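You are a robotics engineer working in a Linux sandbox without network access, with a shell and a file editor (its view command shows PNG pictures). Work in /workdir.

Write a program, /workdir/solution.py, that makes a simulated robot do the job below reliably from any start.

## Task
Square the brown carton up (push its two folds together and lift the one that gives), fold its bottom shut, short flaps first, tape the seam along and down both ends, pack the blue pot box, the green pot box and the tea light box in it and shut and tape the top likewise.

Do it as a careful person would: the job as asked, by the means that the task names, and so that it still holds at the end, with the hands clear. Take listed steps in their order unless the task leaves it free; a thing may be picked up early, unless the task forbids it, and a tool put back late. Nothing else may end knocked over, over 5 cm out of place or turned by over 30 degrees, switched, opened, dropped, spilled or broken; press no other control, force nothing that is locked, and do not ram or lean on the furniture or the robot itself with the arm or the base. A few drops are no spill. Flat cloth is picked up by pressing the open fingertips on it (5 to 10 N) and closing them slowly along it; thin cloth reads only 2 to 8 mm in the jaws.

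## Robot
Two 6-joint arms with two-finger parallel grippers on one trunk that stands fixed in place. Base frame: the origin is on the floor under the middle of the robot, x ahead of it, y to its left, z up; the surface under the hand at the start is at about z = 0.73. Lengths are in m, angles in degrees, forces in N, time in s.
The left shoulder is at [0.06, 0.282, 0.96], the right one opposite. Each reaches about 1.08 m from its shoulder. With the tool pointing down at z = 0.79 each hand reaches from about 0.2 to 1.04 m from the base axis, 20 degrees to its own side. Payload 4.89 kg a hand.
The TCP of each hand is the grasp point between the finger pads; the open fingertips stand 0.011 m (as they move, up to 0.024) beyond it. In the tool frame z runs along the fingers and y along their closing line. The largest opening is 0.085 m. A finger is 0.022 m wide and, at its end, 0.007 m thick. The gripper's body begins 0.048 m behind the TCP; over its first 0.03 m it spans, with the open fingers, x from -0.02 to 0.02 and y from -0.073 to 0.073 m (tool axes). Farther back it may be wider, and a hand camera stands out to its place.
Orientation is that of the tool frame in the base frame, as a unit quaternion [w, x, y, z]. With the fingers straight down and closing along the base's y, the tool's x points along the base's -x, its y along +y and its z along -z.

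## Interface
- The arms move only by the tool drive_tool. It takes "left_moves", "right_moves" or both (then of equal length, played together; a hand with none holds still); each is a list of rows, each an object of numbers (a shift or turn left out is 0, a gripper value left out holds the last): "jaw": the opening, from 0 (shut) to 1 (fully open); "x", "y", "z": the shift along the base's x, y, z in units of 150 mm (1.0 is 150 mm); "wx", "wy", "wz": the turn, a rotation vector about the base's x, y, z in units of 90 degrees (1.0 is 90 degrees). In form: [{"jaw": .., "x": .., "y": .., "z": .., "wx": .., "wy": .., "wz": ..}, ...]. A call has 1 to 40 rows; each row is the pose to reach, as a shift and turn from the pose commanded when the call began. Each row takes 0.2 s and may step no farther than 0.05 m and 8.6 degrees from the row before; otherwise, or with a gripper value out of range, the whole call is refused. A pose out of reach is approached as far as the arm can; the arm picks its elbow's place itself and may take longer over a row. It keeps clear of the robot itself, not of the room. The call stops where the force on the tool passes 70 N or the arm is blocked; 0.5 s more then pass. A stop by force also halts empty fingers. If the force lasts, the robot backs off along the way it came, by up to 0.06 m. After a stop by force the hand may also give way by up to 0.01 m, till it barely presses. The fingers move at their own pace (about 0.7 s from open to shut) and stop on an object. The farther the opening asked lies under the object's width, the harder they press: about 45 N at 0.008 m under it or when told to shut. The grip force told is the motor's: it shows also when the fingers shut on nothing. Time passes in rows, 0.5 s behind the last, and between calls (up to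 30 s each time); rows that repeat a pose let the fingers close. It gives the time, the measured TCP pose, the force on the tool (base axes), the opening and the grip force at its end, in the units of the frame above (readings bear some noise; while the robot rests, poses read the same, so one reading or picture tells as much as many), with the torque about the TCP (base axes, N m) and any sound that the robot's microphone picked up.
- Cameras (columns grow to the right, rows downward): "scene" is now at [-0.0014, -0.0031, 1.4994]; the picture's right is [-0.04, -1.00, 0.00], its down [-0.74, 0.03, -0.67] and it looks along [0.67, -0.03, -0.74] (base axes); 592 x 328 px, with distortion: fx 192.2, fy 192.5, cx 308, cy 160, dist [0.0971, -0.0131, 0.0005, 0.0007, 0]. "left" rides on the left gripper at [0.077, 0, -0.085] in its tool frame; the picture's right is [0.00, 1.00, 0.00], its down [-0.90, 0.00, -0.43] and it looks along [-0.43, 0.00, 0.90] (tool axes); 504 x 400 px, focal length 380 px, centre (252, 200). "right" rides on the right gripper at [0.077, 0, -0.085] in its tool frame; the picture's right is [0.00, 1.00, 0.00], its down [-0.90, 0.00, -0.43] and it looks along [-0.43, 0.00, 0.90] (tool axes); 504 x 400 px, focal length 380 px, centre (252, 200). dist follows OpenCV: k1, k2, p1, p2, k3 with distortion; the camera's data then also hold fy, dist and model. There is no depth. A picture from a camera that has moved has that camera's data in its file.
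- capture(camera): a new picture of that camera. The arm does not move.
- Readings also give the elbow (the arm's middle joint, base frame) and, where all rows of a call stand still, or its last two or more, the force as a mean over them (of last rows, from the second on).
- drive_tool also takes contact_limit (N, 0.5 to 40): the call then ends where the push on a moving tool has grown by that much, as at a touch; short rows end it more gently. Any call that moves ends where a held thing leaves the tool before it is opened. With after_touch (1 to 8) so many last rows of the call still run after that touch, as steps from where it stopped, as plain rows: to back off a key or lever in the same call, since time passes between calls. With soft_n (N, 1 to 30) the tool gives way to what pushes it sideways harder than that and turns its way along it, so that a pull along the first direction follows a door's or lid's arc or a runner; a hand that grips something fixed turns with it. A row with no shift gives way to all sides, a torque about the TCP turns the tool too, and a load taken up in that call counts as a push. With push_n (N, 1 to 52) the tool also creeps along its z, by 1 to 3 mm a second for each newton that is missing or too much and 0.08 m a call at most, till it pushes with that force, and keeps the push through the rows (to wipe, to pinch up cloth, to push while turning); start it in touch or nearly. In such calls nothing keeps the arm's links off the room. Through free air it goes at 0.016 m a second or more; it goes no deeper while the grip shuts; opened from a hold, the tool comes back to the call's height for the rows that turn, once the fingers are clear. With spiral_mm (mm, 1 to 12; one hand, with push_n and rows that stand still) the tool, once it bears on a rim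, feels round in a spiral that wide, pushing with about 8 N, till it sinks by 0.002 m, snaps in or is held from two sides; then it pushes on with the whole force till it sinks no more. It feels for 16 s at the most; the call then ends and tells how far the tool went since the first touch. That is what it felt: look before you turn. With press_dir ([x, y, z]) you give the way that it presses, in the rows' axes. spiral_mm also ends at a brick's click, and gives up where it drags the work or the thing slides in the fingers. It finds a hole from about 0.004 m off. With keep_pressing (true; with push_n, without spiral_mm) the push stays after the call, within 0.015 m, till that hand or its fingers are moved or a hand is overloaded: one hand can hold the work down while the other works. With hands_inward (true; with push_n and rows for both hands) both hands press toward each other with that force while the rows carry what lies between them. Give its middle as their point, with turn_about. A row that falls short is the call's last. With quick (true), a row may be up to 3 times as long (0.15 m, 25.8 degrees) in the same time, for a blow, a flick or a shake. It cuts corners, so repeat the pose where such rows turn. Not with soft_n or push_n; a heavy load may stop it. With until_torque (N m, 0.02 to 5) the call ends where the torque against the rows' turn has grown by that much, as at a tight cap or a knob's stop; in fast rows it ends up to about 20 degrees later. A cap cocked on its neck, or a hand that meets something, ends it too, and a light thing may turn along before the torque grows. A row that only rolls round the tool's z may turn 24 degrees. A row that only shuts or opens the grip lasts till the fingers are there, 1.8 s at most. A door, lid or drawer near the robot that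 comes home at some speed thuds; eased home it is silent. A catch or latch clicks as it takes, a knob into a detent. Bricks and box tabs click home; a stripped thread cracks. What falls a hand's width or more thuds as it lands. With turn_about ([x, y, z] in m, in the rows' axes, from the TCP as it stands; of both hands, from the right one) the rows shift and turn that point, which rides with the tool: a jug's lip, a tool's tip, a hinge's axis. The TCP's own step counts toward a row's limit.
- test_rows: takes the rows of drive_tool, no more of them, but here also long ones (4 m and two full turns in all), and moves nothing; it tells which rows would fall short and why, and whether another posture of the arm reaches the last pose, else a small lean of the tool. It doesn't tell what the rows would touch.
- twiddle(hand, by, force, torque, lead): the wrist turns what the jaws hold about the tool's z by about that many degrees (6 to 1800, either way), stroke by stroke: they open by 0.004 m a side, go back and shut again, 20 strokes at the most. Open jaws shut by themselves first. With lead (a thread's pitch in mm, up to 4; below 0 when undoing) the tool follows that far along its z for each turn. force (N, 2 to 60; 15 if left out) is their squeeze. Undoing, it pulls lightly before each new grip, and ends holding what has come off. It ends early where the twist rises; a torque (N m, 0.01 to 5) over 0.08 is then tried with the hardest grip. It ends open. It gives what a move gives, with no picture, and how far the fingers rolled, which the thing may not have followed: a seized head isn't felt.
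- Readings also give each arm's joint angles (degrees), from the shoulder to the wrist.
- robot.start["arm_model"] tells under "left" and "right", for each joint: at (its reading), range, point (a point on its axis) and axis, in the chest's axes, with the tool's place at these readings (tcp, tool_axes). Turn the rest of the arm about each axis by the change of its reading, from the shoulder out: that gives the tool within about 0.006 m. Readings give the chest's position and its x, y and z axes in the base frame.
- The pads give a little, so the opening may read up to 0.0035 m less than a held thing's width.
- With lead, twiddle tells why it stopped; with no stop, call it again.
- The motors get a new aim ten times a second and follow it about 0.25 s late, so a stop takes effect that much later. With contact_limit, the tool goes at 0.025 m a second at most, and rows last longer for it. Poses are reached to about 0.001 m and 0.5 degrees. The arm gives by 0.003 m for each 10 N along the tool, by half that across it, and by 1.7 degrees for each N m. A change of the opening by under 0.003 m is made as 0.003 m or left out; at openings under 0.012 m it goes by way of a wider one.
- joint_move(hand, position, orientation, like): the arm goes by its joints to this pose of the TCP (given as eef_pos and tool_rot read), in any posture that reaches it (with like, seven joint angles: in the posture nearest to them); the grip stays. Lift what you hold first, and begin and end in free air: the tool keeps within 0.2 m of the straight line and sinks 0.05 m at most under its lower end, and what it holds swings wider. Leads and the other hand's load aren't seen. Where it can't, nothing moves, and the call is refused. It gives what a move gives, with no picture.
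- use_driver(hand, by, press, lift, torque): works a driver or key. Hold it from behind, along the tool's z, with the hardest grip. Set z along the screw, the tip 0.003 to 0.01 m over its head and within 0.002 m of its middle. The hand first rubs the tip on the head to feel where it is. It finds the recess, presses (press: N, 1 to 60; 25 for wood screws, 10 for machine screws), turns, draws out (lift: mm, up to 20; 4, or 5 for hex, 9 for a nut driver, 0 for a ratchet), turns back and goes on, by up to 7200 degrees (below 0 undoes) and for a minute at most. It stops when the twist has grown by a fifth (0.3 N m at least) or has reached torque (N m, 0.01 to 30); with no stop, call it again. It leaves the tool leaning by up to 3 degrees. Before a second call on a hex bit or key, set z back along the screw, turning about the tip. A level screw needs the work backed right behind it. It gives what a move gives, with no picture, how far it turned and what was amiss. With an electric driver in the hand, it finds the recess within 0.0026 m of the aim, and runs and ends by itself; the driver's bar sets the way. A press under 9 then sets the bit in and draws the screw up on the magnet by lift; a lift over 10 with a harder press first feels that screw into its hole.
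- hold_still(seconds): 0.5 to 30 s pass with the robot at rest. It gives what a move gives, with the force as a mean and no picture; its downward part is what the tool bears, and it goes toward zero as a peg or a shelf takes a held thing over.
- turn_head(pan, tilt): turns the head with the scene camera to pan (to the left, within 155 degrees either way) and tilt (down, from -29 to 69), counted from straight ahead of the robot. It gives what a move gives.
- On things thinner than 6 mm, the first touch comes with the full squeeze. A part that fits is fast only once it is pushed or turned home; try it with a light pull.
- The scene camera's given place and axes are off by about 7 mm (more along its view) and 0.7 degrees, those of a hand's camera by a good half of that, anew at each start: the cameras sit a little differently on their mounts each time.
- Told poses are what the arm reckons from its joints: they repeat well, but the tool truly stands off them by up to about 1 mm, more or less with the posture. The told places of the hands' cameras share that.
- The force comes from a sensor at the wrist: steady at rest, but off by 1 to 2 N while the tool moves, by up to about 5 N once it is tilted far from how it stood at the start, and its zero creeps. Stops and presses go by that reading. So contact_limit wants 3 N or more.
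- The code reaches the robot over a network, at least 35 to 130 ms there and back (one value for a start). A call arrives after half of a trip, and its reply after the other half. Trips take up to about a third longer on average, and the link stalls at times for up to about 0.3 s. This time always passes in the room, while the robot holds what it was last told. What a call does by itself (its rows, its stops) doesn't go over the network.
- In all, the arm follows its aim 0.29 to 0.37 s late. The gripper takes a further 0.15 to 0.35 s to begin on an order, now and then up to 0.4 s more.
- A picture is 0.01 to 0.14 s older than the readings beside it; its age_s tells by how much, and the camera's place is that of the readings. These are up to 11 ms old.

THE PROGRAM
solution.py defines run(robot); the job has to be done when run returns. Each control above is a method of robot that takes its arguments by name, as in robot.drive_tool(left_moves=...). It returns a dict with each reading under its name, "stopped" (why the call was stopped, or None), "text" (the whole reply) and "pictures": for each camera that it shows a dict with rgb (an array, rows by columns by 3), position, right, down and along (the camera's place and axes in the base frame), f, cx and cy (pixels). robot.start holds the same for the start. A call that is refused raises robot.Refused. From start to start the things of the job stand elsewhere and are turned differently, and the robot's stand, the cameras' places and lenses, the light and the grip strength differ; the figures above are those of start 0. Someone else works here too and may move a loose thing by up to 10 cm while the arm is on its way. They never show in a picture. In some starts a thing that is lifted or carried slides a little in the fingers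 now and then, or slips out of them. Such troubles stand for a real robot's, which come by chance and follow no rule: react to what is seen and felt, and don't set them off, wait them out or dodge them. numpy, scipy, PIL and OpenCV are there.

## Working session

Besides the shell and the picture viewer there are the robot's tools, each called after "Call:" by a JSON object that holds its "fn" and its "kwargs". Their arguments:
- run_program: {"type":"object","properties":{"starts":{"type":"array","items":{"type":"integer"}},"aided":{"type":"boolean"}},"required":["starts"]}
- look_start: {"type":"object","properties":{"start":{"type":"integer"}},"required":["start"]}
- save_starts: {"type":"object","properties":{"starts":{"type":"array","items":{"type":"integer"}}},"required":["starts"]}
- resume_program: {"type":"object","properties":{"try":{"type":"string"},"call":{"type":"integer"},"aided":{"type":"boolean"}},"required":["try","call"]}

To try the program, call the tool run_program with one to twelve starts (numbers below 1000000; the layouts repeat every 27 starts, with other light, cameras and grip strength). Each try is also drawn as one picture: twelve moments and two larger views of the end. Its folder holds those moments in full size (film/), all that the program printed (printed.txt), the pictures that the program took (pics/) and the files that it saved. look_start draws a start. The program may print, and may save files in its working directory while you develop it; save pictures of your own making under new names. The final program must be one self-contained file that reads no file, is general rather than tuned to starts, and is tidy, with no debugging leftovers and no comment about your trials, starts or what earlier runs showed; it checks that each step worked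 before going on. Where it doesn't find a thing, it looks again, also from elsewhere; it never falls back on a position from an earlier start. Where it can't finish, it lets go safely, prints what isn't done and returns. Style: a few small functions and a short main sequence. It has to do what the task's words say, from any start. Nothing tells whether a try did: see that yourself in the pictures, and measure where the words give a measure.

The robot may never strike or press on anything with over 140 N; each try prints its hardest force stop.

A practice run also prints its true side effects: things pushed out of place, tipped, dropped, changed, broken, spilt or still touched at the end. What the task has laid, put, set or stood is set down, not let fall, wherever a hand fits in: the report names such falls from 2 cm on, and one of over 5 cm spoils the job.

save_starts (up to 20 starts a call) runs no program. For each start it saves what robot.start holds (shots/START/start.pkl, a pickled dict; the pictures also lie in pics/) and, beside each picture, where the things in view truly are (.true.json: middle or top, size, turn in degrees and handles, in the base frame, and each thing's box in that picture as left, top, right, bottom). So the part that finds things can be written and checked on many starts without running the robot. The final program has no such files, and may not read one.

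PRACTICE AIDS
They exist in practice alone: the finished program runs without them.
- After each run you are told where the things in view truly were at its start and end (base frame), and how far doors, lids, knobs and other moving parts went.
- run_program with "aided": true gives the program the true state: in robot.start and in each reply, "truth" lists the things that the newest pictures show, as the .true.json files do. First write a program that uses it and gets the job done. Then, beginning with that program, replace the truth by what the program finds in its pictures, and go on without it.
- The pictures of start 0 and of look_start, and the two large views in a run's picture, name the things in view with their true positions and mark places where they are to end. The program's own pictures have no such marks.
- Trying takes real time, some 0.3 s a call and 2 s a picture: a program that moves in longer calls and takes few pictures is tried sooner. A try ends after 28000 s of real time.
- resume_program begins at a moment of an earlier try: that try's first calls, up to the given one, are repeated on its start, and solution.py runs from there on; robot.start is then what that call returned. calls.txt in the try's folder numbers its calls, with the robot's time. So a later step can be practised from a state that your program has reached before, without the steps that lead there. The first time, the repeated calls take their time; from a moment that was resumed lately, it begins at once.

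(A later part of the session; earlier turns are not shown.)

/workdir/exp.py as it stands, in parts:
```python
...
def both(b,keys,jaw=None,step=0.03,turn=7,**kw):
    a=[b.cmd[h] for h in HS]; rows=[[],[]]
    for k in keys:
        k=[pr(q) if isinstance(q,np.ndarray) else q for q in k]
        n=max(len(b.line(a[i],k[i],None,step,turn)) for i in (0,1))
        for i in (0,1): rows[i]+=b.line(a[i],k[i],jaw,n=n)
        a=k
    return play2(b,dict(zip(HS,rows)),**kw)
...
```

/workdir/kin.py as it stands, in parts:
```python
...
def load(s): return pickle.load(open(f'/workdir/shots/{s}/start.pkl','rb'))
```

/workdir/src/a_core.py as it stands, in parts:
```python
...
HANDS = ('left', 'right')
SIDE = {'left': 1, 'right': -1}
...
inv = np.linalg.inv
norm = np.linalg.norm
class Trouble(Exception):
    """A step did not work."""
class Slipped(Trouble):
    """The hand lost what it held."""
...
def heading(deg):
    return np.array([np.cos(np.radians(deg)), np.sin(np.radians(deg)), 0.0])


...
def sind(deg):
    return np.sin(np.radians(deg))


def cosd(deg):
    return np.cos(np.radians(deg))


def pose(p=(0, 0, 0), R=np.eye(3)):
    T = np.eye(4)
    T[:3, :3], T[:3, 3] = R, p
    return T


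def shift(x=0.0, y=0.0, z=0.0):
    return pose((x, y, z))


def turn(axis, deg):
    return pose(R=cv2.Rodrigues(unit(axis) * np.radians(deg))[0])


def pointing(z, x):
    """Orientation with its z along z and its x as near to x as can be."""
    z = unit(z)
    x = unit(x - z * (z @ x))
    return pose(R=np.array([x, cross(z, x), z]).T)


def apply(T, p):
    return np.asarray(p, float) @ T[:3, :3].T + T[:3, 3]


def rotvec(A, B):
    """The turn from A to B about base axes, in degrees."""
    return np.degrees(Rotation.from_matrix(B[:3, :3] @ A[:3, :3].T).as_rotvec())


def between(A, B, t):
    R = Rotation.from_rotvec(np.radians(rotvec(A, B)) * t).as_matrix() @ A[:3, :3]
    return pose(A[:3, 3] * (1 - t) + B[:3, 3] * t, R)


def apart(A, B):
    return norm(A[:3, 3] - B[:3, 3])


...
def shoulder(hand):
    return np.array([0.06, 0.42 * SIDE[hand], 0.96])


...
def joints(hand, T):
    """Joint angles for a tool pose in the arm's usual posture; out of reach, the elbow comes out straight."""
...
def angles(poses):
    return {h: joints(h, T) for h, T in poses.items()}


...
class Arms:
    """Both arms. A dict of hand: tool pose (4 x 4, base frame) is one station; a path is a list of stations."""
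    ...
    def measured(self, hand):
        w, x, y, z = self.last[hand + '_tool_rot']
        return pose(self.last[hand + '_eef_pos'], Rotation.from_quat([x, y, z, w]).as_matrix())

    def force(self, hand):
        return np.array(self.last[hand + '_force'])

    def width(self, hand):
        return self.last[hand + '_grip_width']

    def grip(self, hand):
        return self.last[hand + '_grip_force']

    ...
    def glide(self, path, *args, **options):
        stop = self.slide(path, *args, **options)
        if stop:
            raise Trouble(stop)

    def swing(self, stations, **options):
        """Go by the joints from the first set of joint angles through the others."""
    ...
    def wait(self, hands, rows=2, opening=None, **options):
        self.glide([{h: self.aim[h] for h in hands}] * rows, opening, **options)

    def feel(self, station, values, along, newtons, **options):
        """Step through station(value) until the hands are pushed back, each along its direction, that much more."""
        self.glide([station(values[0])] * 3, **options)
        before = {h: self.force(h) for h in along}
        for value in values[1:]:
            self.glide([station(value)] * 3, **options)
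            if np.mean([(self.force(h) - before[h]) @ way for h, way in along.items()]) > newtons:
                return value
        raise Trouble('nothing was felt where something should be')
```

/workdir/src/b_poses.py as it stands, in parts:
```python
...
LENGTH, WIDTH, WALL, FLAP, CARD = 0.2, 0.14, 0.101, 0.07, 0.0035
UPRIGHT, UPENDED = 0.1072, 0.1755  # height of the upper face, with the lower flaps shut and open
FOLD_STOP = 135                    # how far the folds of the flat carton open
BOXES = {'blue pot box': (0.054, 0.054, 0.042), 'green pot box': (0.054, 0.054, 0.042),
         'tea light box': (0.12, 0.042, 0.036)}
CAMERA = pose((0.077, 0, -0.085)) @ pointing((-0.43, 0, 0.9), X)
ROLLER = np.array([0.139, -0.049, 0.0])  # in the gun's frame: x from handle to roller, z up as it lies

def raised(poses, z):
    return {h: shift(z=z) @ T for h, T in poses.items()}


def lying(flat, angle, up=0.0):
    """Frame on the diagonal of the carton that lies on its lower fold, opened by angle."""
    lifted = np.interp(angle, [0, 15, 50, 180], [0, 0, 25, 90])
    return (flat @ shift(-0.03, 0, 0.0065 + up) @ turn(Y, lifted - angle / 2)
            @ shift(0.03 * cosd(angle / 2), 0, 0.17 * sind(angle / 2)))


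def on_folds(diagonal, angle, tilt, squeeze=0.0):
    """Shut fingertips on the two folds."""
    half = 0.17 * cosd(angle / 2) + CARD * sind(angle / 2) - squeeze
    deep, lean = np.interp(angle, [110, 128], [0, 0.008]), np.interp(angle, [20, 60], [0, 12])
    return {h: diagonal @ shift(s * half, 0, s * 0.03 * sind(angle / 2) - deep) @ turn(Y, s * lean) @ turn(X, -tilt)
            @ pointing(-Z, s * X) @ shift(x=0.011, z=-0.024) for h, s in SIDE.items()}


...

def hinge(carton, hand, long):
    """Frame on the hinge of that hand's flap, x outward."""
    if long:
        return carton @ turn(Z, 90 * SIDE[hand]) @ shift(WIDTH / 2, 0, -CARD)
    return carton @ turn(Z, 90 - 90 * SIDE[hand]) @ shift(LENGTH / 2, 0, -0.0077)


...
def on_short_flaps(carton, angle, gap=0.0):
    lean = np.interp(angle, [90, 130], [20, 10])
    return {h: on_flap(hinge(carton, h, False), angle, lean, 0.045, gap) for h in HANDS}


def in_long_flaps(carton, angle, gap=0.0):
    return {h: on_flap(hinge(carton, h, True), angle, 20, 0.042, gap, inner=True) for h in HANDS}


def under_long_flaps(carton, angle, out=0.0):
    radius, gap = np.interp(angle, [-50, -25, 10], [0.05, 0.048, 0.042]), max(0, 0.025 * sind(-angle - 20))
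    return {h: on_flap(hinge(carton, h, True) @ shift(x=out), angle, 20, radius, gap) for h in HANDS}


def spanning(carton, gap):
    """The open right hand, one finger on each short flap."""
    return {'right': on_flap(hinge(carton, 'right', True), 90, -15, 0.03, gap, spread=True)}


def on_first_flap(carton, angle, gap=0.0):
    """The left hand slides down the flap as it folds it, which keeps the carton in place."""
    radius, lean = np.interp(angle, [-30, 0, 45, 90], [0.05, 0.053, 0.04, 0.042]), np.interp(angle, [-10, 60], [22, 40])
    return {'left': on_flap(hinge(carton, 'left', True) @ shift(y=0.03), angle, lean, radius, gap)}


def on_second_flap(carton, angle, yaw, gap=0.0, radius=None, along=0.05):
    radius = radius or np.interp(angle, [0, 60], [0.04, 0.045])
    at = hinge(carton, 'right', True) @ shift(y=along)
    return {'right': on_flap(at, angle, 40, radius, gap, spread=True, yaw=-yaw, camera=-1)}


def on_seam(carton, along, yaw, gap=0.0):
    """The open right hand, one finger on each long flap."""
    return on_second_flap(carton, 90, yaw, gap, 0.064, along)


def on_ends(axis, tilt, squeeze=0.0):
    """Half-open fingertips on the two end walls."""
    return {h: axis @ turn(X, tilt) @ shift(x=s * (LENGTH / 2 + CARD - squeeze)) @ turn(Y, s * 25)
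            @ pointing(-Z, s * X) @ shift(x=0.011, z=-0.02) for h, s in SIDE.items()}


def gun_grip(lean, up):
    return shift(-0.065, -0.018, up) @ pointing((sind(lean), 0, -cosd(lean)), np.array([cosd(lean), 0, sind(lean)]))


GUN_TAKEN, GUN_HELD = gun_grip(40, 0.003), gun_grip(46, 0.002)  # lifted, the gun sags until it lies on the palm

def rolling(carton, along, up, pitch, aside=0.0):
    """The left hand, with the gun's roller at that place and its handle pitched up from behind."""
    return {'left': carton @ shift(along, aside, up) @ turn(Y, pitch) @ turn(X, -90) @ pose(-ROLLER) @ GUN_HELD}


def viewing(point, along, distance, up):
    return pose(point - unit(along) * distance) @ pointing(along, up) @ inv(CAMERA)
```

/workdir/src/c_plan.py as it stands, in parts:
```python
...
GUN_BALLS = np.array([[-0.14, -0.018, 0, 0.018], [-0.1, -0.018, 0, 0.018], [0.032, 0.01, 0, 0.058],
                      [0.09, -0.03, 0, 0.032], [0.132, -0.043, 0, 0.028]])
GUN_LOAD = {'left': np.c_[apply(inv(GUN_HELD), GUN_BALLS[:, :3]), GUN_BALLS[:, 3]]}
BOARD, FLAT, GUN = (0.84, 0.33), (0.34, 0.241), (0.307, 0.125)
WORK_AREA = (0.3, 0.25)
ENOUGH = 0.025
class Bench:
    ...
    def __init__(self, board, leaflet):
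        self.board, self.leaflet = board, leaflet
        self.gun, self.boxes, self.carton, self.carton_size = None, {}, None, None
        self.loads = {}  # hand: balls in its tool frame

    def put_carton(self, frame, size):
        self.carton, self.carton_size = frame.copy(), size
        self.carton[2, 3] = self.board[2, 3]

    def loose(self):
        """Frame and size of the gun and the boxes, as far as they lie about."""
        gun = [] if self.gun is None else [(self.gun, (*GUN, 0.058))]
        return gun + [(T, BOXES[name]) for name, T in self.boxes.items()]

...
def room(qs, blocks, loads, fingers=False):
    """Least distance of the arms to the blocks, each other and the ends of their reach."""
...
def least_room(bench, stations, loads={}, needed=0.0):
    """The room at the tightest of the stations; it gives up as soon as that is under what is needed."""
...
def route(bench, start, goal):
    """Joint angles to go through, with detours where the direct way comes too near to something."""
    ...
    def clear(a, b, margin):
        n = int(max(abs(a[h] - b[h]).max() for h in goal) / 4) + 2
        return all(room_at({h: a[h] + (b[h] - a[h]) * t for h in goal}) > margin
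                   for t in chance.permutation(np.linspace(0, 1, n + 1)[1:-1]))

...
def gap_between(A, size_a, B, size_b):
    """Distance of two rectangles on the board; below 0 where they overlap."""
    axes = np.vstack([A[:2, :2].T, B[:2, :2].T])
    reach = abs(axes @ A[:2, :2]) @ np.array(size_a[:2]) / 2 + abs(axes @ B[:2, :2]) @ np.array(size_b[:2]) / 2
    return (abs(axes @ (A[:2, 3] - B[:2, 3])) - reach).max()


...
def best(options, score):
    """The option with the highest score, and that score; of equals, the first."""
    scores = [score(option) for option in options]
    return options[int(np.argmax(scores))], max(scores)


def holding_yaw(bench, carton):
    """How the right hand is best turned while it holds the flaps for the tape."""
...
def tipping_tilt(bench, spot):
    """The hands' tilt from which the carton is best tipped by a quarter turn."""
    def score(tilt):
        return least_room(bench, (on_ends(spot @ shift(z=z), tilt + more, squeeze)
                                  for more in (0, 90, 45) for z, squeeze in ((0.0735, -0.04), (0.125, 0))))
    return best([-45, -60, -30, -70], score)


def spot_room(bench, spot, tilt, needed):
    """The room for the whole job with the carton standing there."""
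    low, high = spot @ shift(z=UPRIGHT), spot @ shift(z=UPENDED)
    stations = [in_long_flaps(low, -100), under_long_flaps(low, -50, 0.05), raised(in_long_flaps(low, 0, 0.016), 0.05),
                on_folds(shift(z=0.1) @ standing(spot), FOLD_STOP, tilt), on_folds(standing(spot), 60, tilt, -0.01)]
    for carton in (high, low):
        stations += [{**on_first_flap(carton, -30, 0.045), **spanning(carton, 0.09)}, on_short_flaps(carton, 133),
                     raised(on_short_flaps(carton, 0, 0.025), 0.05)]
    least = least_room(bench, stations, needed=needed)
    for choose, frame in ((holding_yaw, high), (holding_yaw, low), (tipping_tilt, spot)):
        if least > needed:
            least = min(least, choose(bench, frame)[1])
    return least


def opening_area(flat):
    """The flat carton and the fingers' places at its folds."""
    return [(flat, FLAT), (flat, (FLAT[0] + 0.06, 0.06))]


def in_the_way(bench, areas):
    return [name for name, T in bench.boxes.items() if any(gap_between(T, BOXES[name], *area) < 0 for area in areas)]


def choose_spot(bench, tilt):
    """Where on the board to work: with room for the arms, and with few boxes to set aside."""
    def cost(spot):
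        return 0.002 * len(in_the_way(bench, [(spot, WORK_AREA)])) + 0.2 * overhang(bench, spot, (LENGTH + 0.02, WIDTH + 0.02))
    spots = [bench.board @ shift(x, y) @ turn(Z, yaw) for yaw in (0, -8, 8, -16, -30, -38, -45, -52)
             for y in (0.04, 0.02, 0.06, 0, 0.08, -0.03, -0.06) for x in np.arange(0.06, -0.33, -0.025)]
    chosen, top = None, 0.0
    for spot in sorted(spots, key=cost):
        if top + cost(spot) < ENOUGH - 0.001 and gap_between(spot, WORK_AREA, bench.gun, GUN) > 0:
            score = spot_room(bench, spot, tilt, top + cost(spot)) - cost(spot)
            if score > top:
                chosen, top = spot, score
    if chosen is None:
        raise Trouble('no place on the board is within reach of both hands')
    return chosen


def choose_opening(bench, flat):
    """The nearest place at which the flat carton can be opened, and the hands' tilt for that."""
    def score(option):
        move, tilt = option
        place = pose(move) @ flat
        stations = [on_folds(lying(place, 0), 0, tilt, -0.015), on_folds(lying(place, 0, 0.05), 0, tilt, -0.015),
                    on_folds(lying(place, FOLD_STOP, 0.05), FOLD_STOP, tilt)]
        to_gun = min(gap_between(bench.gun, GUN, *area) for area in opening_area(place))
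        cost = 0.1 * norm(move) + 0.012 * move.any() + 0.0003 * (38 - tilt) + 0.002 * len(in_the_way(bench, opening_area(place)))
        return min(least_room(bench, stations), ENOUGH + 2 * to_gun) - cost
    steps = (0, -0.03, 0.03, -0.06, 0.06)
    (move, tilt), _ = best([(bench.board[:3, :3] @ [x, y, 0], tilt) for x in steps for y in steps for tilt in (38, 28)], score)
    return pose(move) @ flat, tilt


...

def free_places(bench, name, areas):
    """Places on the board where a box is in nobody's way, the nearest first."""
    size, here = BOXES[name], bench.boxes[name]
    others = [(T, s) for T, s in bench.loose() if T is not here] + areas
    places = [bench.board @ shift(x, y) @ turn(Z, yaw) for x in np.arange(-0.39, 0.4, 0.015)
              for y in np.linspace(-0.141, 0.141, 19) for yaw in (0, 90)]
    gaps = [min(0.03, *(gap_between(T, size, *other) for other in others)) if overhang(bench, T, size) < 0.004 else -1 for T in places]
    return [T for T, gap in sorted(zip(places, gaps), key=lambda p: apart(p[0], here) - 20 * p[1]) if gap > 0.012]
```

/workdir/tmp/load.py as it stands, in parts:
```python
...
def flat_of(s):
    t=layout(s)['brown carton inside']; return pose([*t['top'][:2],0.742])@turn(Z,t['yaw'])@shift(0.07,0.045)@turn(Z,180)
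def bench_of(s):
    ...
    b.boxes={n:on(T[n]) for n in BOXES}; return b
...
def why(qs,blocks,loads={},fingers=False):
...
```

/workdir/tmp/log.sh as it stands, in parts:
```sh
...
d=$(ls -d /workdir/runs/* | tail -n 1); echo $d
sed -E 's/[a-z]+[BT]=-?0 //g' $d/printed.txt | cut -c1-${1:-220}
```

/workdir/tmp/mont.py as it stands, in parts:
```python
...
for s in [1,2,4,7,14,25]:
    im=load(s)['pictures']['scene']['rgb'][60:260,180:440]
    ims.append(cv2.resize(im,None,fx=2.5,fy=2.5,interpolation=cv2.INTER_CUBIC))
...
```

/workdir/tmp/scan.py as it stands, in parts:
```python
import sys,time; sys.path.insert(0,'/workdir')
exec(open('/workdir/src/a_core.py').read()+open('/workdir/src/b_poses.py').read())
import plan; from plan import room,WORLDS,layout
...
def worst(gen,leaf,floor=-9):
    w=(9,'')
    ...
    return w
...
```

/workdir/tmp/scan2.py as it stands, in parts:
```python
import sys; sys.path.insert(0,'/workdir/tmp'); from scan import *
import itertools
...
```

```bash
cd /workdir && cut -c1-230 runs/015_start4/printed.txt | sed -E 's/[a-z]+[BT]=-?0 //g' | head -40; cat runs/015_start4/solution.py | tail -8; echo; cut -c1-200 runs/028_start4/printed.txt | grep -v '|' | head -30; cat runs/020_start4/solution.py | head -20
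```

```text
down L [0.6934, 0.2701, 0.7659] [0.7, -1.3, 0.5] R [0.4459, -0.0155, 0.7653] [0.2, -1.7, 1.4]  
in 0.000 L [0.6882, 0.2635, 0.7662] [1.1, -0.6, 0.5] R [0.4503, -0.01, 0.7652] [-0.2, -1.5, 0.3]  
in 0.003 L [0.6883, 0.2638, 0.767] [6.2, 5.6, 1.2] R [0.451, -0.0094, 0.7647] [-5.5, -7.8, 2.2]  
in 0.006 L [0.688, 0.264, 0.7675] [11.4, 11.1, 1.8] R [0.4514, -0.0091, 0.7644] [-11.0, -14.2, 2.6]  
in 0.009 L [0.6875, 0.2639, 0.7687] [16.8, 18.4, 2.6] R [0.452, -0.0087, 0.764] [-18.5, -22.2, 4.8]  
th 15 L [0.6815, 0.257, 0.8199] [13.0, 12.0, 3.1] R [0.4502, -0.0102, 0.7635] [-12.5, -15.6, 2.6]  
 | backW=162 leftW=17 rightW=17 | ([0.622, 0.171, 0.77], -131.0, 15) ([0.576, 0.186, 0.839], -131.0)
th 45 L [0.6786, 0.2535, 0.8462] [3.6, 2.0, 0.0] R [0.4548, -0.0049, 0.8159] [-2.7, -4.5, -0.6]  
 | backW=134 leftW=45 rightW=45 | ([0.618, 0.166, 0.786], -131.0, 23) ([0.566, 0.175, 0.852], -131.0)
th 90 L [0.6535, 0.2241, 0.9066] [2.3, 0.4, 0.3] R [0.4734, 0.017, 0.8637] [-1.7, -2.9, -0.8]  
 | backW=90 leftW=89 rightW=89 | ([0.605, 0.151, 0.818], -130.0, 44) None
th 130 L [0.617, 0.1823, 0.9398] [4.1, 0.7, 4.8] R [0.4996, 0.0463, 0.8835] [-2.0, -2.6, 0.5]  
 | backW=50 leftW=129 rightW=129 | ([0.587, 0.13, 0.833], -130.0, 64) None
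clamp 0.000 L [0.6115, 0.1758, 0.943] [3.7, 0.7, 3.7] R [0.5037, 0.0506, 0.8857] [-1.8, -3.9, 1.4]  
clamp 0.002 L [0.6112, 0.1753, 0.9433] [6.4, 2.5, 4.1] R [0.5037, 0.0507, 0.8855] [-4.7, -7.2, 1.9]  
clamp 0.004 L [0.611, 0.1753, 0.9436] [10.9, 8.7, 4.6] R [0.5041, 0.0509, 0.8854] [-10.8, -15.2, 3.5]  
 | backB=1 backW=45 leftW=135 rightW=135 | ([0.584, 0.126, 0.835], -130.0, 67) None
turned L [0.6493, 0.2048, 0.9697] [6.7, 12.5, -0.4] R [0.5631, 0.0537, 0.9683] [-6.0, -10.8, -1.5]  
 | backB=1 backW=45 leftW=135 rightW=135 | ([0.533, 0.171, 0.954], -167.0, 89) ([0.547, 0.101, 0.999], -167.0)
down L [0.6488, 0.205, 0.8802] [6.2, 11.5, 0.2] R [0.5628, 0.0537, 0.8788] [-4.8, -9.9, -0.3]  
 | backB=1 backW=45 leftW=135 rightW=135 | ([0.532, 0.171, 0.866], -167.0, 90) None
open L [0.6477, 0.2936, 0.8767] [-0.7, 1.2, -0.2] R [0.5646, -0.0361, 0.8763] [0.9, 0.5, -1.2]  
 | backB=1 backW=82 leftW=97 rightW=97 | ([0.546, 0.188, 0.863], -148.0, 90) ([0.583, 0.127, 0.908], -148.0)
 | backB=1 backW=82 leftW=97 rightW=97 | ([0.546, 0.188, 0.863], -148.0, 90) ([0.583, 0.127, 0.908], -148.0)
import sys; sys.path.insert(0,'/workdir')
from exp import *
def run(robot):
    b=Bot(robot)
    u=ang(-131); c=np.array([0.467,-0.009,ZB])-u*0.17
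    F,d=open_up(b,c,u)
    stand_up(b,F,d,np.array([0.60,0.13,0]),ang(-135))
    b.cap('left'); b.cap('right')

clamp -0.002 0.0
clamp 0.000 4.8
clamp 0.002 9.9
clamp 0.004 15.6
up L [0.6928, 0.2034, 0.8786] F[15.0, 9.7, -0.1] e5.1/0.7 w0.043 R [0.4856, 0.0731, 0.8765] F[-15.1, -10.4, 0.6] e4.4/0.8 w0.042  
turned L [0.6841, 0.2138, 0.8757] F[10.4, 15.4, -0.4] e4.7/0.8 w0.043 R [0.5199, 0.0327, 0.8744] F[-12.3, -11.7, -2.9] e4.1/0.8 w0.043  
down L [0.6844, 0.2139, 0.8299] F[10.1, 15.1, -0.5] e4.9/0.7 w0.043 R [0.5196, 0.0325, 0.8287] F[-11.3, -11.4, -2.6] e4.5/0.7 w0.043  
down L [0.6842, 0.2137, 0.8275] F[10.6, 16.3, 0.1] e4.7/0.8 w0.043 R [0.5197, 0.0329, 0.8266] F[-12.8, -11.5, 0.7] e4.1/0.7 w0.043  
down L [0.6843, 0.2142, 0.8249] F[10.1, 16.4, 2.7] e5.2/0.8 w0.044 R [0.5206, 0.0322, 0.8248] F[-10.6, -10.4, 2.4] e4.0/0.6 w0.044  
down L [0.6843, 0.2142, 0.8245] F[9.4, 15.5, 5.6] e5.8/0.6 w0.044 R [0.5206, 0.0324, 0.8235] F[-9.4, -11.3, 3.8] e4.1/0.4 w0.044  
(array([0.6185, 0.1065, 0.8155]), array([-0.682 , -0.7314,  0.    ]))
clamp -0.002 0.0
clamp 0.000 4.0
clamp 0.002 9.8
clamp 0.004 15.4
up L [0.6673, 0.23, 0.8743] F[11.9, 11.5, 0.9] e5.5/0.9 w0.043 R [0.5036, 0.0475, 0.8735] F[-12.2, -13.2, -1.5] e3.9/0.6 w0.042  
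turned L [0.6861, 0.2118, 0.8799] F[10.0, 12.2, -0.3] e5.2/0.6 w0.043 R [0.5123, 0.0395, 0.8777] F[-11.6, -8.8, -1.8] e4.0/0.8 w0.042  
down L [0.6854, 0.2122, 0.8482] F[10.1, 11.5, -0.5] e4.9/0.5 w0.043 R [0.5118, 0.0396, 0.8469] F[-11.7, -9.0, -1.2] e4.2/0.8 w0.042  
down L [0.6859, 0.2121, 0.8448] F[9.2, 11.1, -0.3] e5.2/0.6 w0.043 R [0.5122, 0.0394, 0.8434] F[-11.4, -8.2, -1.1] e4.1/0.7 w0.042  
down L [0.6861, 0.212, 0.8425] F[9.2, 10.9, 1.3] e5.4/0.6 w0.043 R [0.5123, 0.0394, 0.8405] F[-12.2, -8.8, -1.1] e4.0/0.8 w0.042  
down L [0.6863, 0.2121, 0.8423] F[8.5, 10.8, 4.4] e6.3/0.5 w0.043 R [0.5123, 0.0397, 0.8401] F[-10.3, -8.4, 2.0] e3.9/0.6 w0.043  
(array([0.594, 0.13 , 0.794]), array([-0.7071, -0.7071,  0.    ]))
import sys; sys.path.insert(0,'/workdir')
from dev import *
def run(robot):
    a=Arms(robot)
    top=np.array([0.593,0.129,0.9175]); t=heading(32); l=np.cross(Z,t); G=grip_in_gun(46,-0.065,0.002)
    def g(s,u,e=70,k=0): return gun_at(top+t*s+Z*u+l*k,t,e)@G
    a.swing({'left':[g(0,0.12,70,0.1)]}); a.glide({'left':[g(-0.15,0.08),g(-0.15,-0.055)]}); a.wait(['left']); fs(a,'ready')
    T=state(a,('scene','left')); print(T.get('red tape gun'),(g(-0.15,-0.055)@inv(G))[:3,3]); print(T.keys())
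    F0=a.force('left')
    for s in np.arange(-0.125,-0.095,0.003):
        a.glide({'left':[g(s,-0.055)]*3},step=0.01); d=a.force('left')-F0; print('%.3f'%s,d@t,d@l,d[2],a.last['stopped'],a.force('right'))
        if d@t<-6: break
    state(a,('scene','left'))
    for u in (-0.04,-0.025,-0.01):
        a.glide({'left':[g(s,u)]*3},step=0.005); d=a.force('left')-F0; print('u %.3f'%u,d@t,d@l,d[2],a.last['stopped'],a.force('right'))
    T=state(a,('scene','left','right')); print(T.keys()); print(a.last['text'])
```

```bash
cd /workdir && python3 - <<'E'
s=open('src/b_poses.py').read()
a=s.index("def lying("); b=s.index("def hinge(")
s=s[:a]+'''class Opening:
    """The hands on the two folds of the carton: gives is 1 if the left fold gives, -1 if the right one does."""

    def __init__(self, gives, tilt):
        self.gives, self.tilt = gives, tilt

    def lying(self, flat, angle, up=0.0):
        """Frame on the diagonal of the carton, which is opened by angle and rests on its lower crease."""
        lifted = np.interp(angle, [0, 15, 50, 180], [0, 0, 25, 90])
        return (flat @ shift(-0.03 * self.gives, 0, 0.0065 + up) @ turn(Y, self.gives * (lifted - angle / 2))
                @ shift(0.03 * self.gives * cosd(angle / 2), 0, 0.17 * sind(angle / 2)))

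    def standing(self, spot, up=0.0):
        """Frame on the diagonal of the carton, which stands on its top flaps."""
        return spot @ turn(Z, 48 * self.gives) @ shift(z=FLAP + WALL / 2 + up) @ turn(X, 90)

    def hands(self, diagonal, angle, squeeze=0.0):
        half = 0.17 * cosd(angle / 2) + CARD * sind(angle / 2) - squeeze
        high = 0.03 * self.gives * sind(angle / 2)
        deep, lean = np.interp(angle, [110, 128], [0, 0.008]), np.interp(angle, [20, 60], [0, 12])
        return {h: diagonal @ shift(s * half, 0, s * high - deep) @ turn(Y, s * lean) @ turn(X, -self.tilt)
                @ pointing(-Z, s * X) @ shift(x=0.011, z=-0.024) for h, s in SIDE.items()}


'''+s[b:]
s=s.replace('''def gun_grip(''','''def box_grip(name):
    """The tool in a box's frame: from above, across its width, the camera towards its x."""
    length, width, height = BOXES[name]
    return shift(-min(0.012, (length - width) / 2), 0, height + 0.004) @ pointing(-Z, X)


def box_turns(name):
    return [turn(Z, yaw) for yaw in range(0, 360, 90 if BOXES[name][0] == BOXES[name][1] else 180)]


def box_slots(carton, name):
    """Frames on the carton's floor for a box; the hand's camera stays over the carton."""
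    floor = carton @ shift(z=FLOOR - UPRIGHT)
    if name == 'tea light box':
        return [floor @ shift(0.036) @ turn(Z, yaw) for yaw in (90, -90)]
    side = 1 if name == 'blue pot box' else -1
    return [floor @ shift(-0.036, -0.032 * side) @ turn(Z, 90 * side)]


def gun_grip(''')
s=s.replace("FOLD_STOP = 135 ","FLOOR = 0.0075                     # height of the floor inside\nFOLD_STOP = 135 ")
s=s.replace("return shift(-0.065, -0.018, up) @","return shift(-0.065, -0.018, GUN_AXIS + up) @").replace("ROLLER = np.array([0.139, -0.049, 0.0])  # in the gun's frame: x from handle to roller, z up as it lies","GUN_AXIS = 0.029                   # the gun's frame lies on the board, x from handle to roller\nROLLER = np.array([0.139, -0.049, GUN_AXIS])")
s=s.replace('''def rolling(carton, along, up, pitch, aside=0.0):''','''def rolling(carton, along, up, pitch, grip=GUN_HELD):''').replace("shift(along, aside, up) @ turn(Y, pitch) @ turn(X, -90) @ pose(-ROLLER) @ GUN_HELD","shift(along, 0, up) @ turn(Y, pitch) @ turn(X, -90) @ pose(-ROLLER) @ grip")
open('src/b_poses.py','w').write(s)

s=open('src/c_plan.py').read()
s=s.replace("apply(inv(GUN_HELD), GUN_BALLS[:, :3])","apply(inv(GUN_HELD), GUN_BALLS[:, :3] + GUN_AXIS * Z)")
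s=s.replace("def spot_room(bench, spot, tilt, needed):","def spot_room(bench, spot, opening, needed):").replace("on_folds(shift(z=0.1) @ standing(spot), FOLD_STOP, tilt), on_folds(standing(spot), 60, tilt, -0.01)]","opening.hands(opening.standing(spot, 0.14), FOLD_STOP), opening.hands(opening.standing(spot), 50, -0.01)]")
s=s.replace("def choose_spot(bench, tilt):","def choose_spot(bench, opening):").replace("spot_room(bench, spot, tilt,","spot_room(bench, spot, opening,")
a=s.index("def choose_opening"); b=s.index("def free_places")
s=s[:a]+'''def choose_opening(bench, flat, gives):
    """The nearest place at which the flat carton can be opened, and how."""
    def score(option):
        place, opening = option
        stations = [opening.hands(opening.lying(place, angle, up), angle, squeeze)
                    for angle, up, squeeze in ((0, 0, -0.015), (0, 0.07, -0.015), (FOLD_STOP, 0.06, 0))]
        to_gun = min(gap_between(bench.gun, GUN, *area) for area in opening_area(place))
        cost = (0.1 * apart(place, flat) + 0.01 * (apart(place, flat) > 0) + 0.0003 * (30 - opening.tilt)
                + 0.002 * len(in_the_way(bench, opening_area(place))))
        return min(least_room(bench, stations), ENOUGH + to_gun) - cost
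    steps = (0, -0.03, 0.03, -0.06, 0.06, -0.1, 0.1)
    return best([(pose(bench.board[:3, :3] @ [x, y, 0]) @ flat, Opening(gives, tilt))
                 for x in steps for y in steps for tilt in (30, 20)], score)[0]


def choose_grip(bench, name, places):
    """Hand, frame of the box to take it by, and place to bring it to, with most room for fingers and arm."""
    grip, here = box_grip(name), bench.boxes[name]

    def score(option):
        hand, box, place = option
        beside = [gap_between(box @ grip, (0.022, BOXES[name][1] + 0.036), *thing) for thing in bench.loose() if thing[0] is not here]
        least = least_room(bench, [{hand: shift(z=z) @ T @ grip} for T, z in ((box, 0), (box, 0.1), (place, 0), (place, 0.18))])
        return min([least] + [0.012 + gap for gap in beside]) - 0.001 * norm(shoulder(hand) - box[:3, 3])
    return best([(hand, here @ turned, place) for hand in HANDS for turned in box_turns(name) for place in places], score)[0]


def choose_view(bench, hands, point, distance, skip=0):
    """A pose from which a hand's camera looks down on the point, near to how the arm stands."""
    def cost(station):
        (hand, q), = angles(station).items()
        return abs(q - hands[hand]).max() / 100 + 2 * (1 + (station[hand] @ CAMERA)[2, 2]) - 200 * min(
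            ENOUGH, room({**hands, hand: q}, blocks, {}, True))
    blocks = bench.blocks(True)
    views = [{hand: viewing(point, slant * heading(a) - Z, distance, heading(b))} for hand in hands if hand not in bench.busy
             for slant, a in [(0, 0)] + [(0.4, a) for a in range(0, 360, 60)] for b in range(0, 360, 45)]
    return sorted(views, key=cost)[skip]


'''+s[b:]
s=s.replace("        self.loads = {}  # hand: balls in its tool frame\n","        self.loads = {}    # hand: what it carries, as balls in its tool frame\n        self.busy = set()  # hands that hold or carry something\n")
open('src/c_plan.py','w').write(s)

s=open('src/a_core.py').read()
a=s.index("    def feel(")
s=s[:a]+'''    def feel(self, station, values, along, newtons, **options):
        """Step through station(value) until the hands are pushed back, each along its direction, that much harder.

        It gives the value for just that push."""
        self.glide([station(values[0])] * 3, **options)
        free, push = {h: self.force(h) for h in along}, 0.0
        for before, value in zip(values, values[1:]):
            self.glide([station(value)] * 3, **options)
            less, push = push, np.mean([(self.force(h) - free[h]) @ way for h, way in along.items()])
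            if push > newtons:
                return np.interp(newtons, [less, push], [before, value])
        raise Trouble('nothing was felt where something should be')
'''
open('src/a_core.py','w').write(s)
E
cat > src/e_steps.py <<'E'


# ---------------------------------------------------------------- the steps

class Job:
    def __init__(self, robot):
        self.arms, self.eyes = Arms(robot), Eyes(robot)
        self.bench = self.carton = self.yaw = None
        self.grip = GUN_HELD

    # ---- getting about and looking

    def stand(self):
        return angles({h: self.arms.measured(h) for h in HANDS})

    def travel(self, station, opening=None):
        """Bring the hands there through free air."""
        self.arms.aim.update({h: self.arms.measured(h) for h in station})
        self.arms.swing(route(self.bench, self.stand(), angles(station)), opening=opening,
                        holding=any(h in self.bench.loads for h in station))

    def rest(self, *hands):
        self.travel({h: pose((0.45, 0.45 * SIDE[h], 1.05)) @ pointing(-Z, -X) for h in hands})

    def locate(self, shape, guess):
        """Find a thing from above."""
        for attempt in range(4):
            view = choose_view(self.bench, self.stand(), guess[:3, 3], 0.32 + 0.04 * attempt, 3 * attempt)
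            self.travel(view, 0.085)
            found = self.eyes.find(shape, guess, view)
            if found is not None:
                return found
        raise Trouble('the %s is not to be seen' % shape)

    def approach(self, shape, frame, station, note, opening):
        """Go to station(frame), and make sure from there that the thing has stayed where it was."""
        for _ in range(4):
            note(frame)
            self.travel(station(frame), opening)
            seen = self.eyes.find(shape, frame, station(frame))
            if seen is not None and apart(seen, frame) < 0.012 and norm(rotvec(seen, frame)) < 6:
                note(seen)
                return seen
            frame = self.locate(shape, frame if seen is None else seen)
        raise Trouble('the %s does not stay in place' % shape)

    def note_carton(self, frame, wider=0.0, flaps=FLAP):
        self.carton = frame
        self.bench.put_carton(frame, (LENGTH + 0.01, WIDTH + 0.01 + wider, frame[2, 3] - self.bench.board[2, 3] + flaps))

    def note_flat(self, frame):
        self.bench.put_carton(frame, (*FLAT, 0.012))

    def survey(self):
        self.bench, self.flat, self.gives = self.eyes.survey()
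        self.note_flat(self.flat)

    # ---- boxes

    def pick(self, name, places):
        """Take a box and lift it; gives the hand and the place that suits the grip."""
        arms, bench, grip, (length, width, height) = self.arms, self.bench, box_grip(name), BOXES[name]
        hand, box, place = choose_grip(bench, name, places)
        self.rest(*(h for h in HANDS if h != hand))
        box = self.approach(name, box, lambda b: {hand: shift(z=0.08) @ b @ grip}, lambda b: bench.boxes.update({name: b}),
                            width + 0.022)
        arms.glide([{hand: shift(z=0.035) @ box @ grip}])
        arms.glide([{hand: box @ grip}], limit=6)
        arms.wait([hand], 6, width - 0.004)
        if arms.grip(hand) < 3:
            raise Slipped('the fingers missed the %s' % name)
        del bench.boxes[name]
        bench.busy.add(hand)
        bench.loads[hand] = np.array([[*apply(inv(grip), (x, 0, height / 2)), 0.036] for x in np.array([-0.5, 0, 0.5]) * (length - width)])
        arms.glide([{hand: shift(z=0.08) @ box @ grip}], holding=True)
        return hand, place

    def place(self, name, hand, place, over):
        arms, grip = self.arms, box_grip(name)
        self.travel({hand: shift(z=over) @ place @ grip})
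        grip = self.eyes.held(name, hand, grip)

        def station(z):
            return {hand: shift(z=z) @ place @ grip}
        arms.glide([station(over), station(0.008)], limit=6, holding=True)
        z = arms.feel(station, np.arange(0.008, -0.011, -0.002), {hand: Z}, 2.5, holding=True)
        arms.glide([station(z)] * 5, BOXES[name][1] + 0.007)
        del self.bench.loads[hand]
        self.bench.busy.discard(hand)
        arms.glide([station(0.03)], step=0.01)
        arms.glide([station(over - 0.01)], step=0.025)

    def set_aside(self, areas):
        for name in in_the_way(self.bench, areas):
            places = [T @ turned for T in free_places(self.bench, name, areas)[:4] for turned in box_turns(name)]
            hand, place = self.pick(name, places)
            self.place(name, hand, place, 0.08)
            self.bench.boxes[name] = place

    def pack(self, name):
        hand, place = self.pick(name, box_slots(self.carton, name))
        self.place(name, hand, place, 0.19)

    # ---- squaring up

    def drag(self, flat, place):
        """Slide the flat carton along under the fingertips."""
        def station(frame, z, hand, yaw):
            return {hand: frame @ shift(z=0.022 + z) @ turn(Z, yaw) @ pointing(-Z, X)}
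        way, _ = best(list(itertools.product(HANDS, range(0, 360, 90))),
                      lambda way: least_room(self.bench, [station(T, z, *way) for T in (flat, place) for z in (0, 0.06)]))
        self.travel(station(flat, 0.06, *way), 0.085)
        z = self.arms.feel(lambda z: station(flat, z, *way), np.arange(0.012, -0.015, -0.003), {way[0]: Z}, 10)
        self.arms.glide([station(place, z, *way), station(place, 0.06, *way)], step=0.01)

    def make_room(self):
        """Choose where to open the carton and where to work on it, and clear both places."""
        self.flat = self.locate('flat carton', self.flat)
        self.note_flat(self.flat)
        place, self.opening = choose_opening(self.bench, self.flat, self.gives)
        self.spot = choose_spot(self.bench, self.opening)
        self.set_aside(opening_area(self.flat) + opening_area(place) + [(self.spot, WORK_AREA)])
        if apart(place, self.flat) > 0:
            self.drag(self.flat, place)
            self.flat = self.locate('flat carton', place)

    def square_up(self):
        """Push the folds together, lift the one that gives until the carton is wide open, and stand it on end."""
        arms, hands, lying = self.arms, self.opening.hands, self.opening.lying
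        flat = self.approach('flat carton', self.flat, lambda f: hands(lying(f, 0, 0.07), 0, -0.012), self.note_flat, 0)
        outward = {h: s * flat[:3, 0] for h, s in SIDE.items()}
        arms.glide([hands(lying(flat, 0, 0.025), 0, -0.012)])
        arms.glide([hands(lying(flat, 0), 0, -0.012)], limit=8)
        firm = arms.feel(lambda d: hands(lying(flat, 0), 0, d), [-0.012, *np.arange(-0.002, 0.02, 0.003)], outward, 25)
        arms.glide([hands(lying(flat, a, np.interp(a, [20, 50], [0, 0.002])), a, np.interp(a, [8, 30, 60], [firm, 0.003, 0]))
                    for a in np.arange(2.5, 131, 2.5)], step=0.03)
        wide = lying(flat, FOLD_STOP, 0.002)
        firm = arms.feel(lambda d: hands(wide, FOLD_STOP, d), np.arange(-0.002, 0.014, 0.002), outward, 13)
        high = self.opening.standing(self.spot, 0.14)
        arms.glide([hands(between(shift(z=0.06) @ wide, high, t), FOLD_STOP, firm) for t in np.linspace(0, 1, 16)], step=0.025)
        up = arms.feel(lambda z: hands(self.opening.standing(self.spot, z), FOLD_STOP, firm),
                       np.arange(0.015, -0.02, -0.003), dict.fromkeys(HANDS, Z), 1.5)
        down = self.opening.standing(self.spot, up)
        arms.glide([hands(down, a) for a in range(FOLD_STOP, 45, -5)] + [hands(down, 50, -0.01)])
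        self.note_carton(self.spot @ shift(z=UPENDED), 0.02)
        self.carton = self.locate('open carton', self.carton)

    # ---- flaps

    def fold_short_flaps(self):
        """Bend both well past shut, so that they stay half down."""
        carton = self.approach('open carton', self.carton, lambda c: raised(on_short_flaps(c, 0, 0.025), 0.05), self.note_carton, 0)
        self.arms.glide([on_short_flaps(carton, 0, 0.025)] + [on_short_flaps(carton, a) for a in range(0, 134, 7)], limit=20)
        self.arms.glide([on_short_flaps(carton, a) for a in range(120, 29, -15)] + [raised(on_short_flaps(carton, 30, 0.01), 0.08)],
                        step=0.025)

    def fold_long_flaps(self):
        """The right hand holds the short flaps down while the left folds one long flap, then folds the other and holds both."""
        arms = self.arms
        carton = self.approach('half-shut carton', self.carton, lambda c: {**on_first_flap(c, -30, 0.045), **spanning(c, 0.09)},
                               lambda c: self.note_carton(c, 0.04), {'left': 0, 'right': 0.085})
        self.yaw, _ = holding_yaw(self.bench, carton)
        arms.glide([spanning(carton, 0.05), spanning(carton, -0.012)], limit=15)
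        arms.glide([on_first_flap(carton, a) for a in range(-30, 91, 10)], limit=20)
        arms.glide([spanning(carton, 0.1)], step=0.025)
        arms.feel(lambda gap: on_first_flap(carton, 90, gap), np.arange(0, -0.02, -0.003), {'left': Z}, 4)
        self.travel(on_second_flap(carton, -30, self.yaw, 0.045))
        arms.glide([on_second_flap(carton, a, self.yaw) for a in range(-30, 81, 10)]
                   + [on_second_flap(carton, 90, self.yaw, 0.004, 0.05), on_seam(carton, 0.05, self.yaw, 0.004)], limit=20)
        arms.feel(lambda gap: on_seam(carton, 0.05, self.yaw, gap), [0.004, *np.arange(-0.003, -0.025, -0.003)], {'right': Z}, 11)
        self.bench.busy.add('right')
        self.note_carton(carton, flaps=0)
        arms.glide([raised(on_first_flap(carton, 90), 0.02), raised(on_first_flap(carton, 30, 0.04), 0.03)], step=0.025)
        self.note_carton(self.locate('shut carton', carton), flaps=0)

    def spread_long_flaps(self):
        """Bend the long flaps outward, out of the way of the hand that packs."""
        carton = self.approach('open carton', self.carton, lambda c: raised(in_long_flaps(c, 0, 0.016), 0.05), self.note_carton, 0)
        self.arms.glide([in_long_flaps(carton, 0, 0.016)] + [in_long_flaps(carton, a) for a in range(-10, -101, -10)], limit=15)
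        self.arms.glide([in_long_flaps(carton, a) for a in range(-90, -19, 10)] + [raised(in_long_flaps(carton, -20), 0.06)], step=0.025)
        self.note_carton(carton, 0.11)

    def raise_long_flaps(self):
        carton = self.approach('spread carton', self.carton, lambda c: under_long_flaps(c, -50, 0.05), lambda c: self.note_carton(c, 0.11), 0)
        self.arms.glide([under_long_flaps(carton, a) for a in range(-50, 11, 10)], limit=15)
        self.arms.glide([under_long_flaps(carton, -30), under_long_flaps(carton, -30, 0.035)])
        self.note_carton(carton, 0.04)

    # ---- tape

    def take_gun(self):
        arms, bench = self.arms, self.bench
        gun = self.approach('tape gun', self.locate('tape gun', bench.gun), lambda g: {'left': g @ GUN_TAKEN @ shift(z=-0.09)},
                            lambda g: setattr(bench, 'gun', g), 0.051)
        arms.glide([{'left': gun @ GUN_TAKEN}], limit=10)
        arms.wait(['left'], 6, 0)
        if not 0.016 < arms.width('left') < 0.028:
            raise Slipped('the fingers missed the handle of the tape gun')
        self.gun_place, bench.gun = gun, None
        bench.loads.update(GUN_LOAD)
        bench.busy.add('left')
        arms.glide([{'left': shift(z=z) @ gun @ GUN_TAKEN} for z in (0.02, 0.09)], holding=True)

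    def return_gun(self):
        arms, bench = self.arms, self.bench

        def station(z):
            return {'left': shift(z=z) @ self.gun_place @ self.grip}
        self.travel(station(0.08))
        z = arms.feel(station, [0.016, *np.arange(0.008, -0.02, -0.002)], {'left': Z}, 4, holding=True)
        arms.glide([station(z)] * 5, 0.051)
        del bench.loads['left']
        bench.busy.discard('left')
        arms.glide([{'left': station(z)['left'] @ shift(z=-0.09)}])
        bench.gun = self.gun_place

    def roller(self):
        """Where the roller is, along and over the carton's upper face."""
        return apply(inv(self.carton) @ self.arms.measured('left') @ inv(self.grip), ROLLER)[[0, 2]]

    def roll(self, *places):
        self.arms.glide([rolling(self.carton, *place, self.grip) for place in (*places, places[-1])], step=0.008, deg=4, holding=True)

    def roll_on_top(self, up, *places):
        """Roll along the seam, aiming a little under where the roller finds it."""
        for along, pitch in places:
            self.roll((along, up, pitch))
            up = self.roller()[1] - 0.005
        return up

    def let_go_of_seam(self, along):
        off = raised(on_seam(self.carton, along, self.yaw), 0.045)
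        self.arms.glide([off, {'right': pose(-0.11 * self.carton[:3, 1] + 0.03 * Z) @ off['right']}], step=0.025)
        self.bench.busy.discard('right')

    def run_tape(self):
        """Up the right end, along the seam, down the left end, and cut."""
        arms, carton, ahead = self.arms, self.carton, self.carton[:3, 0]
        self.travel(rolling(carton, -0.15, -0.03, 70))
        self.grip = self.eyes.held('tape gun', 'left', GUN_HELD)
        arms.aim['left'] = arms.measured('left')
        arms.sounds.clear()
        near = arms.feel(lambda s: rolling(carton, s, -0.055, 70, self.grip), [-0.14, *np.arange(-0.122, -0.09, 0.003)],
                         {'left': -ahead}, 6, holding=True)
        self.roll((near, -0.01, 70), (near + 0.001, 0, 70), (near + 0.004, 0.006, 70), (near + 0.009, 0.01, 70))
        up = self.roll_on_top(0.01, (-0.085, 70), (-0.065, 70), (-0.04, 70))
        if not any('rip' in sound for sound in arms.sounds):
            raise Trouble('no tape comes off the roll')
        self.let_go_of_seam(0.05)
        up = self.roll_on_top(up, (-0.01, 73), (0.02, 82), (0.045, 93), (0.065, 106), (0.085, 120))
        self.travel(raised(on_seam(carton, -0.06, self.yaw), 0.04))
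        arms.feel(lambda gap: on_seam(carton, -0.06, self.yaw, gap), [0.008, *np.arange(0, -0.025, -0.003)], {'right': Z}, 14)
        self.bench.busy.add('right')
        self.roll((0.095, up + 0.001, 125), (0.105, up + 0.001, 130), (0.115, up - 0.002, 135), (0.122, up - 0.008, 140))
        far = arms.feel(lambda s: rolling(carton, s, up - 0.018, 145, self.grip), np.arange(0.124, 0.095, -0.002),
                        {'left': ahead}, 5.5, holding=True)
        self.roll((far, -0.058, 145))
        for pitch in range(141, 104, -4):
            self.roll((far, -0.058, pitch))
            if any('snap' in sound for sound in arms.sounds):
                break
        else:
            raise Trouble('the blade does not cut the tape')
        self.roll((far + 0.04, -0.058, pitch), (far + 0.05, 0, pitch))
        self.let_go_of_seam(-0.06)

    def shut_and_tape(self):
        self.fold_short_flaps()
        self.fold_long_flaps()
        self.take_gun()
        self.run_tape()
        self.return_gun()

    # ---- turning over

    def tip(self, spot, tilt, was, start, end):
        """Take the carton by its ends, at its middle, and tip it by a quarter turn."""
        arms, outward = self.arms, {h: s * spot[:3, 0] for h, s in SIDE.items()}
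        arms.glide([on_ends(spot @ shift(z=start), t, -0.03) for t in np.linspace(was, tilt, 12)], step=0.03)
        firm = arms.feel(lambda d: on_ends(spot @ shift(z=start), tilt, d), [-0.012, *np.arange(-0.002, 0.014, 0.002)], outward, 14)
        arms.glide([on_ends(spot @ shift(z=0.125), tilt + t, firm) for t in np.linspace(0, 90, 14)], step=0.02)
        z = arms.feel(lambda z: on_ends(spot @ shift(z=z), tilt + 90, firm), end + np.arange(0.012, -0.015, -0.003),
                      dict.fromkeys(HANDS, Z), 2)
        arms.glide([on_ends(spot @ shift(z=z), tilt + 90, -0.03)])

    def turn_over(self):
        standing, lying = UPENDED / 2, (WIDTH + 2 * CARD) / 2
        tilt, _ = tipping_tilt(self.bench, self.carton @ shift(z=-UPENDED))
        carton = self.approach('taped carton', self.locate('taped carton', self.carton), lambda c: on_ends(c @ shift(z=-standing), tilt + 45, -0.04),
                               lambda c: self.note_carton(c, flaps=0), 0.043)
        spot = carton @ shift(z=-UPENDED)
        self.tip(spot, tilt, tilt + 45, standing, lying)
        self.tip(spot, tilt, tilt + 90, lying, standing)
        self.arms.glide([on_ends(spot @ shift(z=standing), tilt + t, -0.04) for t in (90, 75, 60, 45)], step=0.03)
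        self.note_carton(spot @ shift(z=UPRIGHT))
        self.carton = self.locate('open carton', self.carton)

    def pack_boxes(self):
        self.spread_long_flaps()
        for name in BOXES:
            self.pack(name)
        self.raise_long_flaps()


def run(robot):
    job = Job(robot)
    steps = [('look the table over', job.survey), ('make room', job.make_room), ('square the carton up', job.square_up),
             ('shut and tape the bottom', job.shut_and_tape), ('turn the carton over', job.turn_over),
             ('pack the boxes', job.pack_boxes), ('shut and tape the top', job.shut_and_tape)]
    for done, (_, step) in enumerate(steps):
        step()
    job.rest(*HANDS)
E
cat > tmp/dry.py <<'E'
"""kinematic dry run: ideal robot, ideal eyes; reports tight places"""
import sys,traceback; sys.path.insert(0,'/workdir/tmp')
import load; from load import *
exec(open('/workdir/src/e_steps.py').read(),load.__dict__)
import pickle
class Fake:
    Refused=RuntimeError
    def __init__(s,n):
        s.start=pickle.load(open(f'/workdir/shots/{n}/start.pkl','rb')); s.n=n; s.last={k:v for k,v in s.start.items() if k!='pictures'}; s.calls=0; s.t=0; s.worst={}; s.pics=0
        s.T={h:pose(s.last[h+'_eef_pos'],Rotation.from_quat(np.roll(s.last[h+'_tool_rot'],-1)).as_matrix()) for h in HANDS}; s.job=None
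    def drive_tool(s,contact_limit=None,**kw):
        s.calls+=1; T0=dict(s.T); n=len(next(iter(kw.values()))); s.t+=0.2*n+0.7; assert n<=40
        st=[f.name for f in traceback.extract_stack()]; tag='>'.join(x for x in st[st.index('run')+1:-1] if x not in('glide','slide','swing','shut_and_tape','<lambda>'))
        for k in range(n):
            for h in HANDS:
                if h+'_moves' not in kw: continue
                r=kw[h+'_moves'][k]; T=pose(T0[h][:3,3]+0.15*np.array([r['x'],r['y'],r['z']]),Rotation.from_rotvec(np.radians([r['wx'],r['wy'],r['wz']])*90).as_matrix()@T0[h][:3,:3])
                assert apart(T,s.T[h])<0.05 and norm(rotvec(T,s.T[h]))<8.6,(tag,apart(T,s.T[h]),norm(rotvec(T,s.T[h])))
                jump=abs(joints(h,T)-joints(h,s.T[h])).max()
                if jump>30: s.worst[tag+' JUMP']=(-jump,h)
                s.T[h]=T
                if 'jaw' in r: s.last[h+'_grip_width']=max(r['jaw']*0.085,0.022)
            b=s.job.bench
            if b:
                w=why(angles(s.T),b.blocks('travel' in tag),{h:l for h,l in b.loads.items() if 'travel' in tag or 'run_tape' in tag},'travel' in tag)
                s.worst[tag]=min(s.worst.get(tag,(9,'')),w)
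        for h in HANDS: s.last[h+'_eef_pos']=s.T[h][:3,3]; s.last[h+'_tool_rot']=np.roll(Rotation.from_matrix(s.T[h][:3,:3]).as_quat(),1); s.last[h+'_grip_force']=8
        return dict(s.last,stopped=None,text='heard: rip\nheard: snap')
class Eyes:
    def __init__(s,robot): s.r=robot
    def survey(s): return bench_of(s.r.n),flat_of(s.r.n),GIVES
    def find(s,shape,guess,hands): s.r.pics+=len(hands); return guess
    def held(s,shape,hand,grip): s.r.pics+=1; return grip
load.Eyes=Eyes; GIVES=1
def feel(s,station,values,along,newtons,**o):
    k=int(len(values)*0.55); s.glide([station(values[0])]*3)
    for v in values[1:k+1]: s.glide([station(v)]*3)
    return values[k]
load.Arms.feel=feel; load.Job.roller=lambda s:[0,0.014]
init=load.Job.__init__
def init2(s,robot): init(s,robot); robot.job=s
load.Job.__init__=init2
for a in sys.argv[1:]:
    if a=='mirror': GIVES=-1; continue
    r=Fake(int(a)); t0=time.time(); err=''
    try: load.run(r)
    except Trouble as e: err=' TROUBLE %s at %s'%(e,[f.name for f in traceback.extract_tb(e.__traceback__)][2:])
    print('start',a,'calls',r.calls,'pics',r.pics,'sim %.0f s'%r.t,'cpu %.0f'%(time.time()-t0),err)
    for k,v in r.worst.items():
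        if v[0]<0.008: print('     ',k,v)
E
python3 tmp/dry.py 4
```

```text
start 4 calls 268 pics 34 sim 587 s cpu 6 
      fold_long_flaps>approach>travel (0.007, 'left fing block6')
      fold_long_flaps>travel (-0.02, 'left knuckle block3')
      fold_long_flaps>locate>travel (-0.013, 'right fing block3')
      take_gun>locate>travel (-0.013, 'right fing block3')
      take_gun>approach>travel (-0.013, 'right fing block3')
      run_tape>travel (-0.022, 'load-w2')
      pack_boxes>pack>place>travel (0.002, 'right load block3')
```

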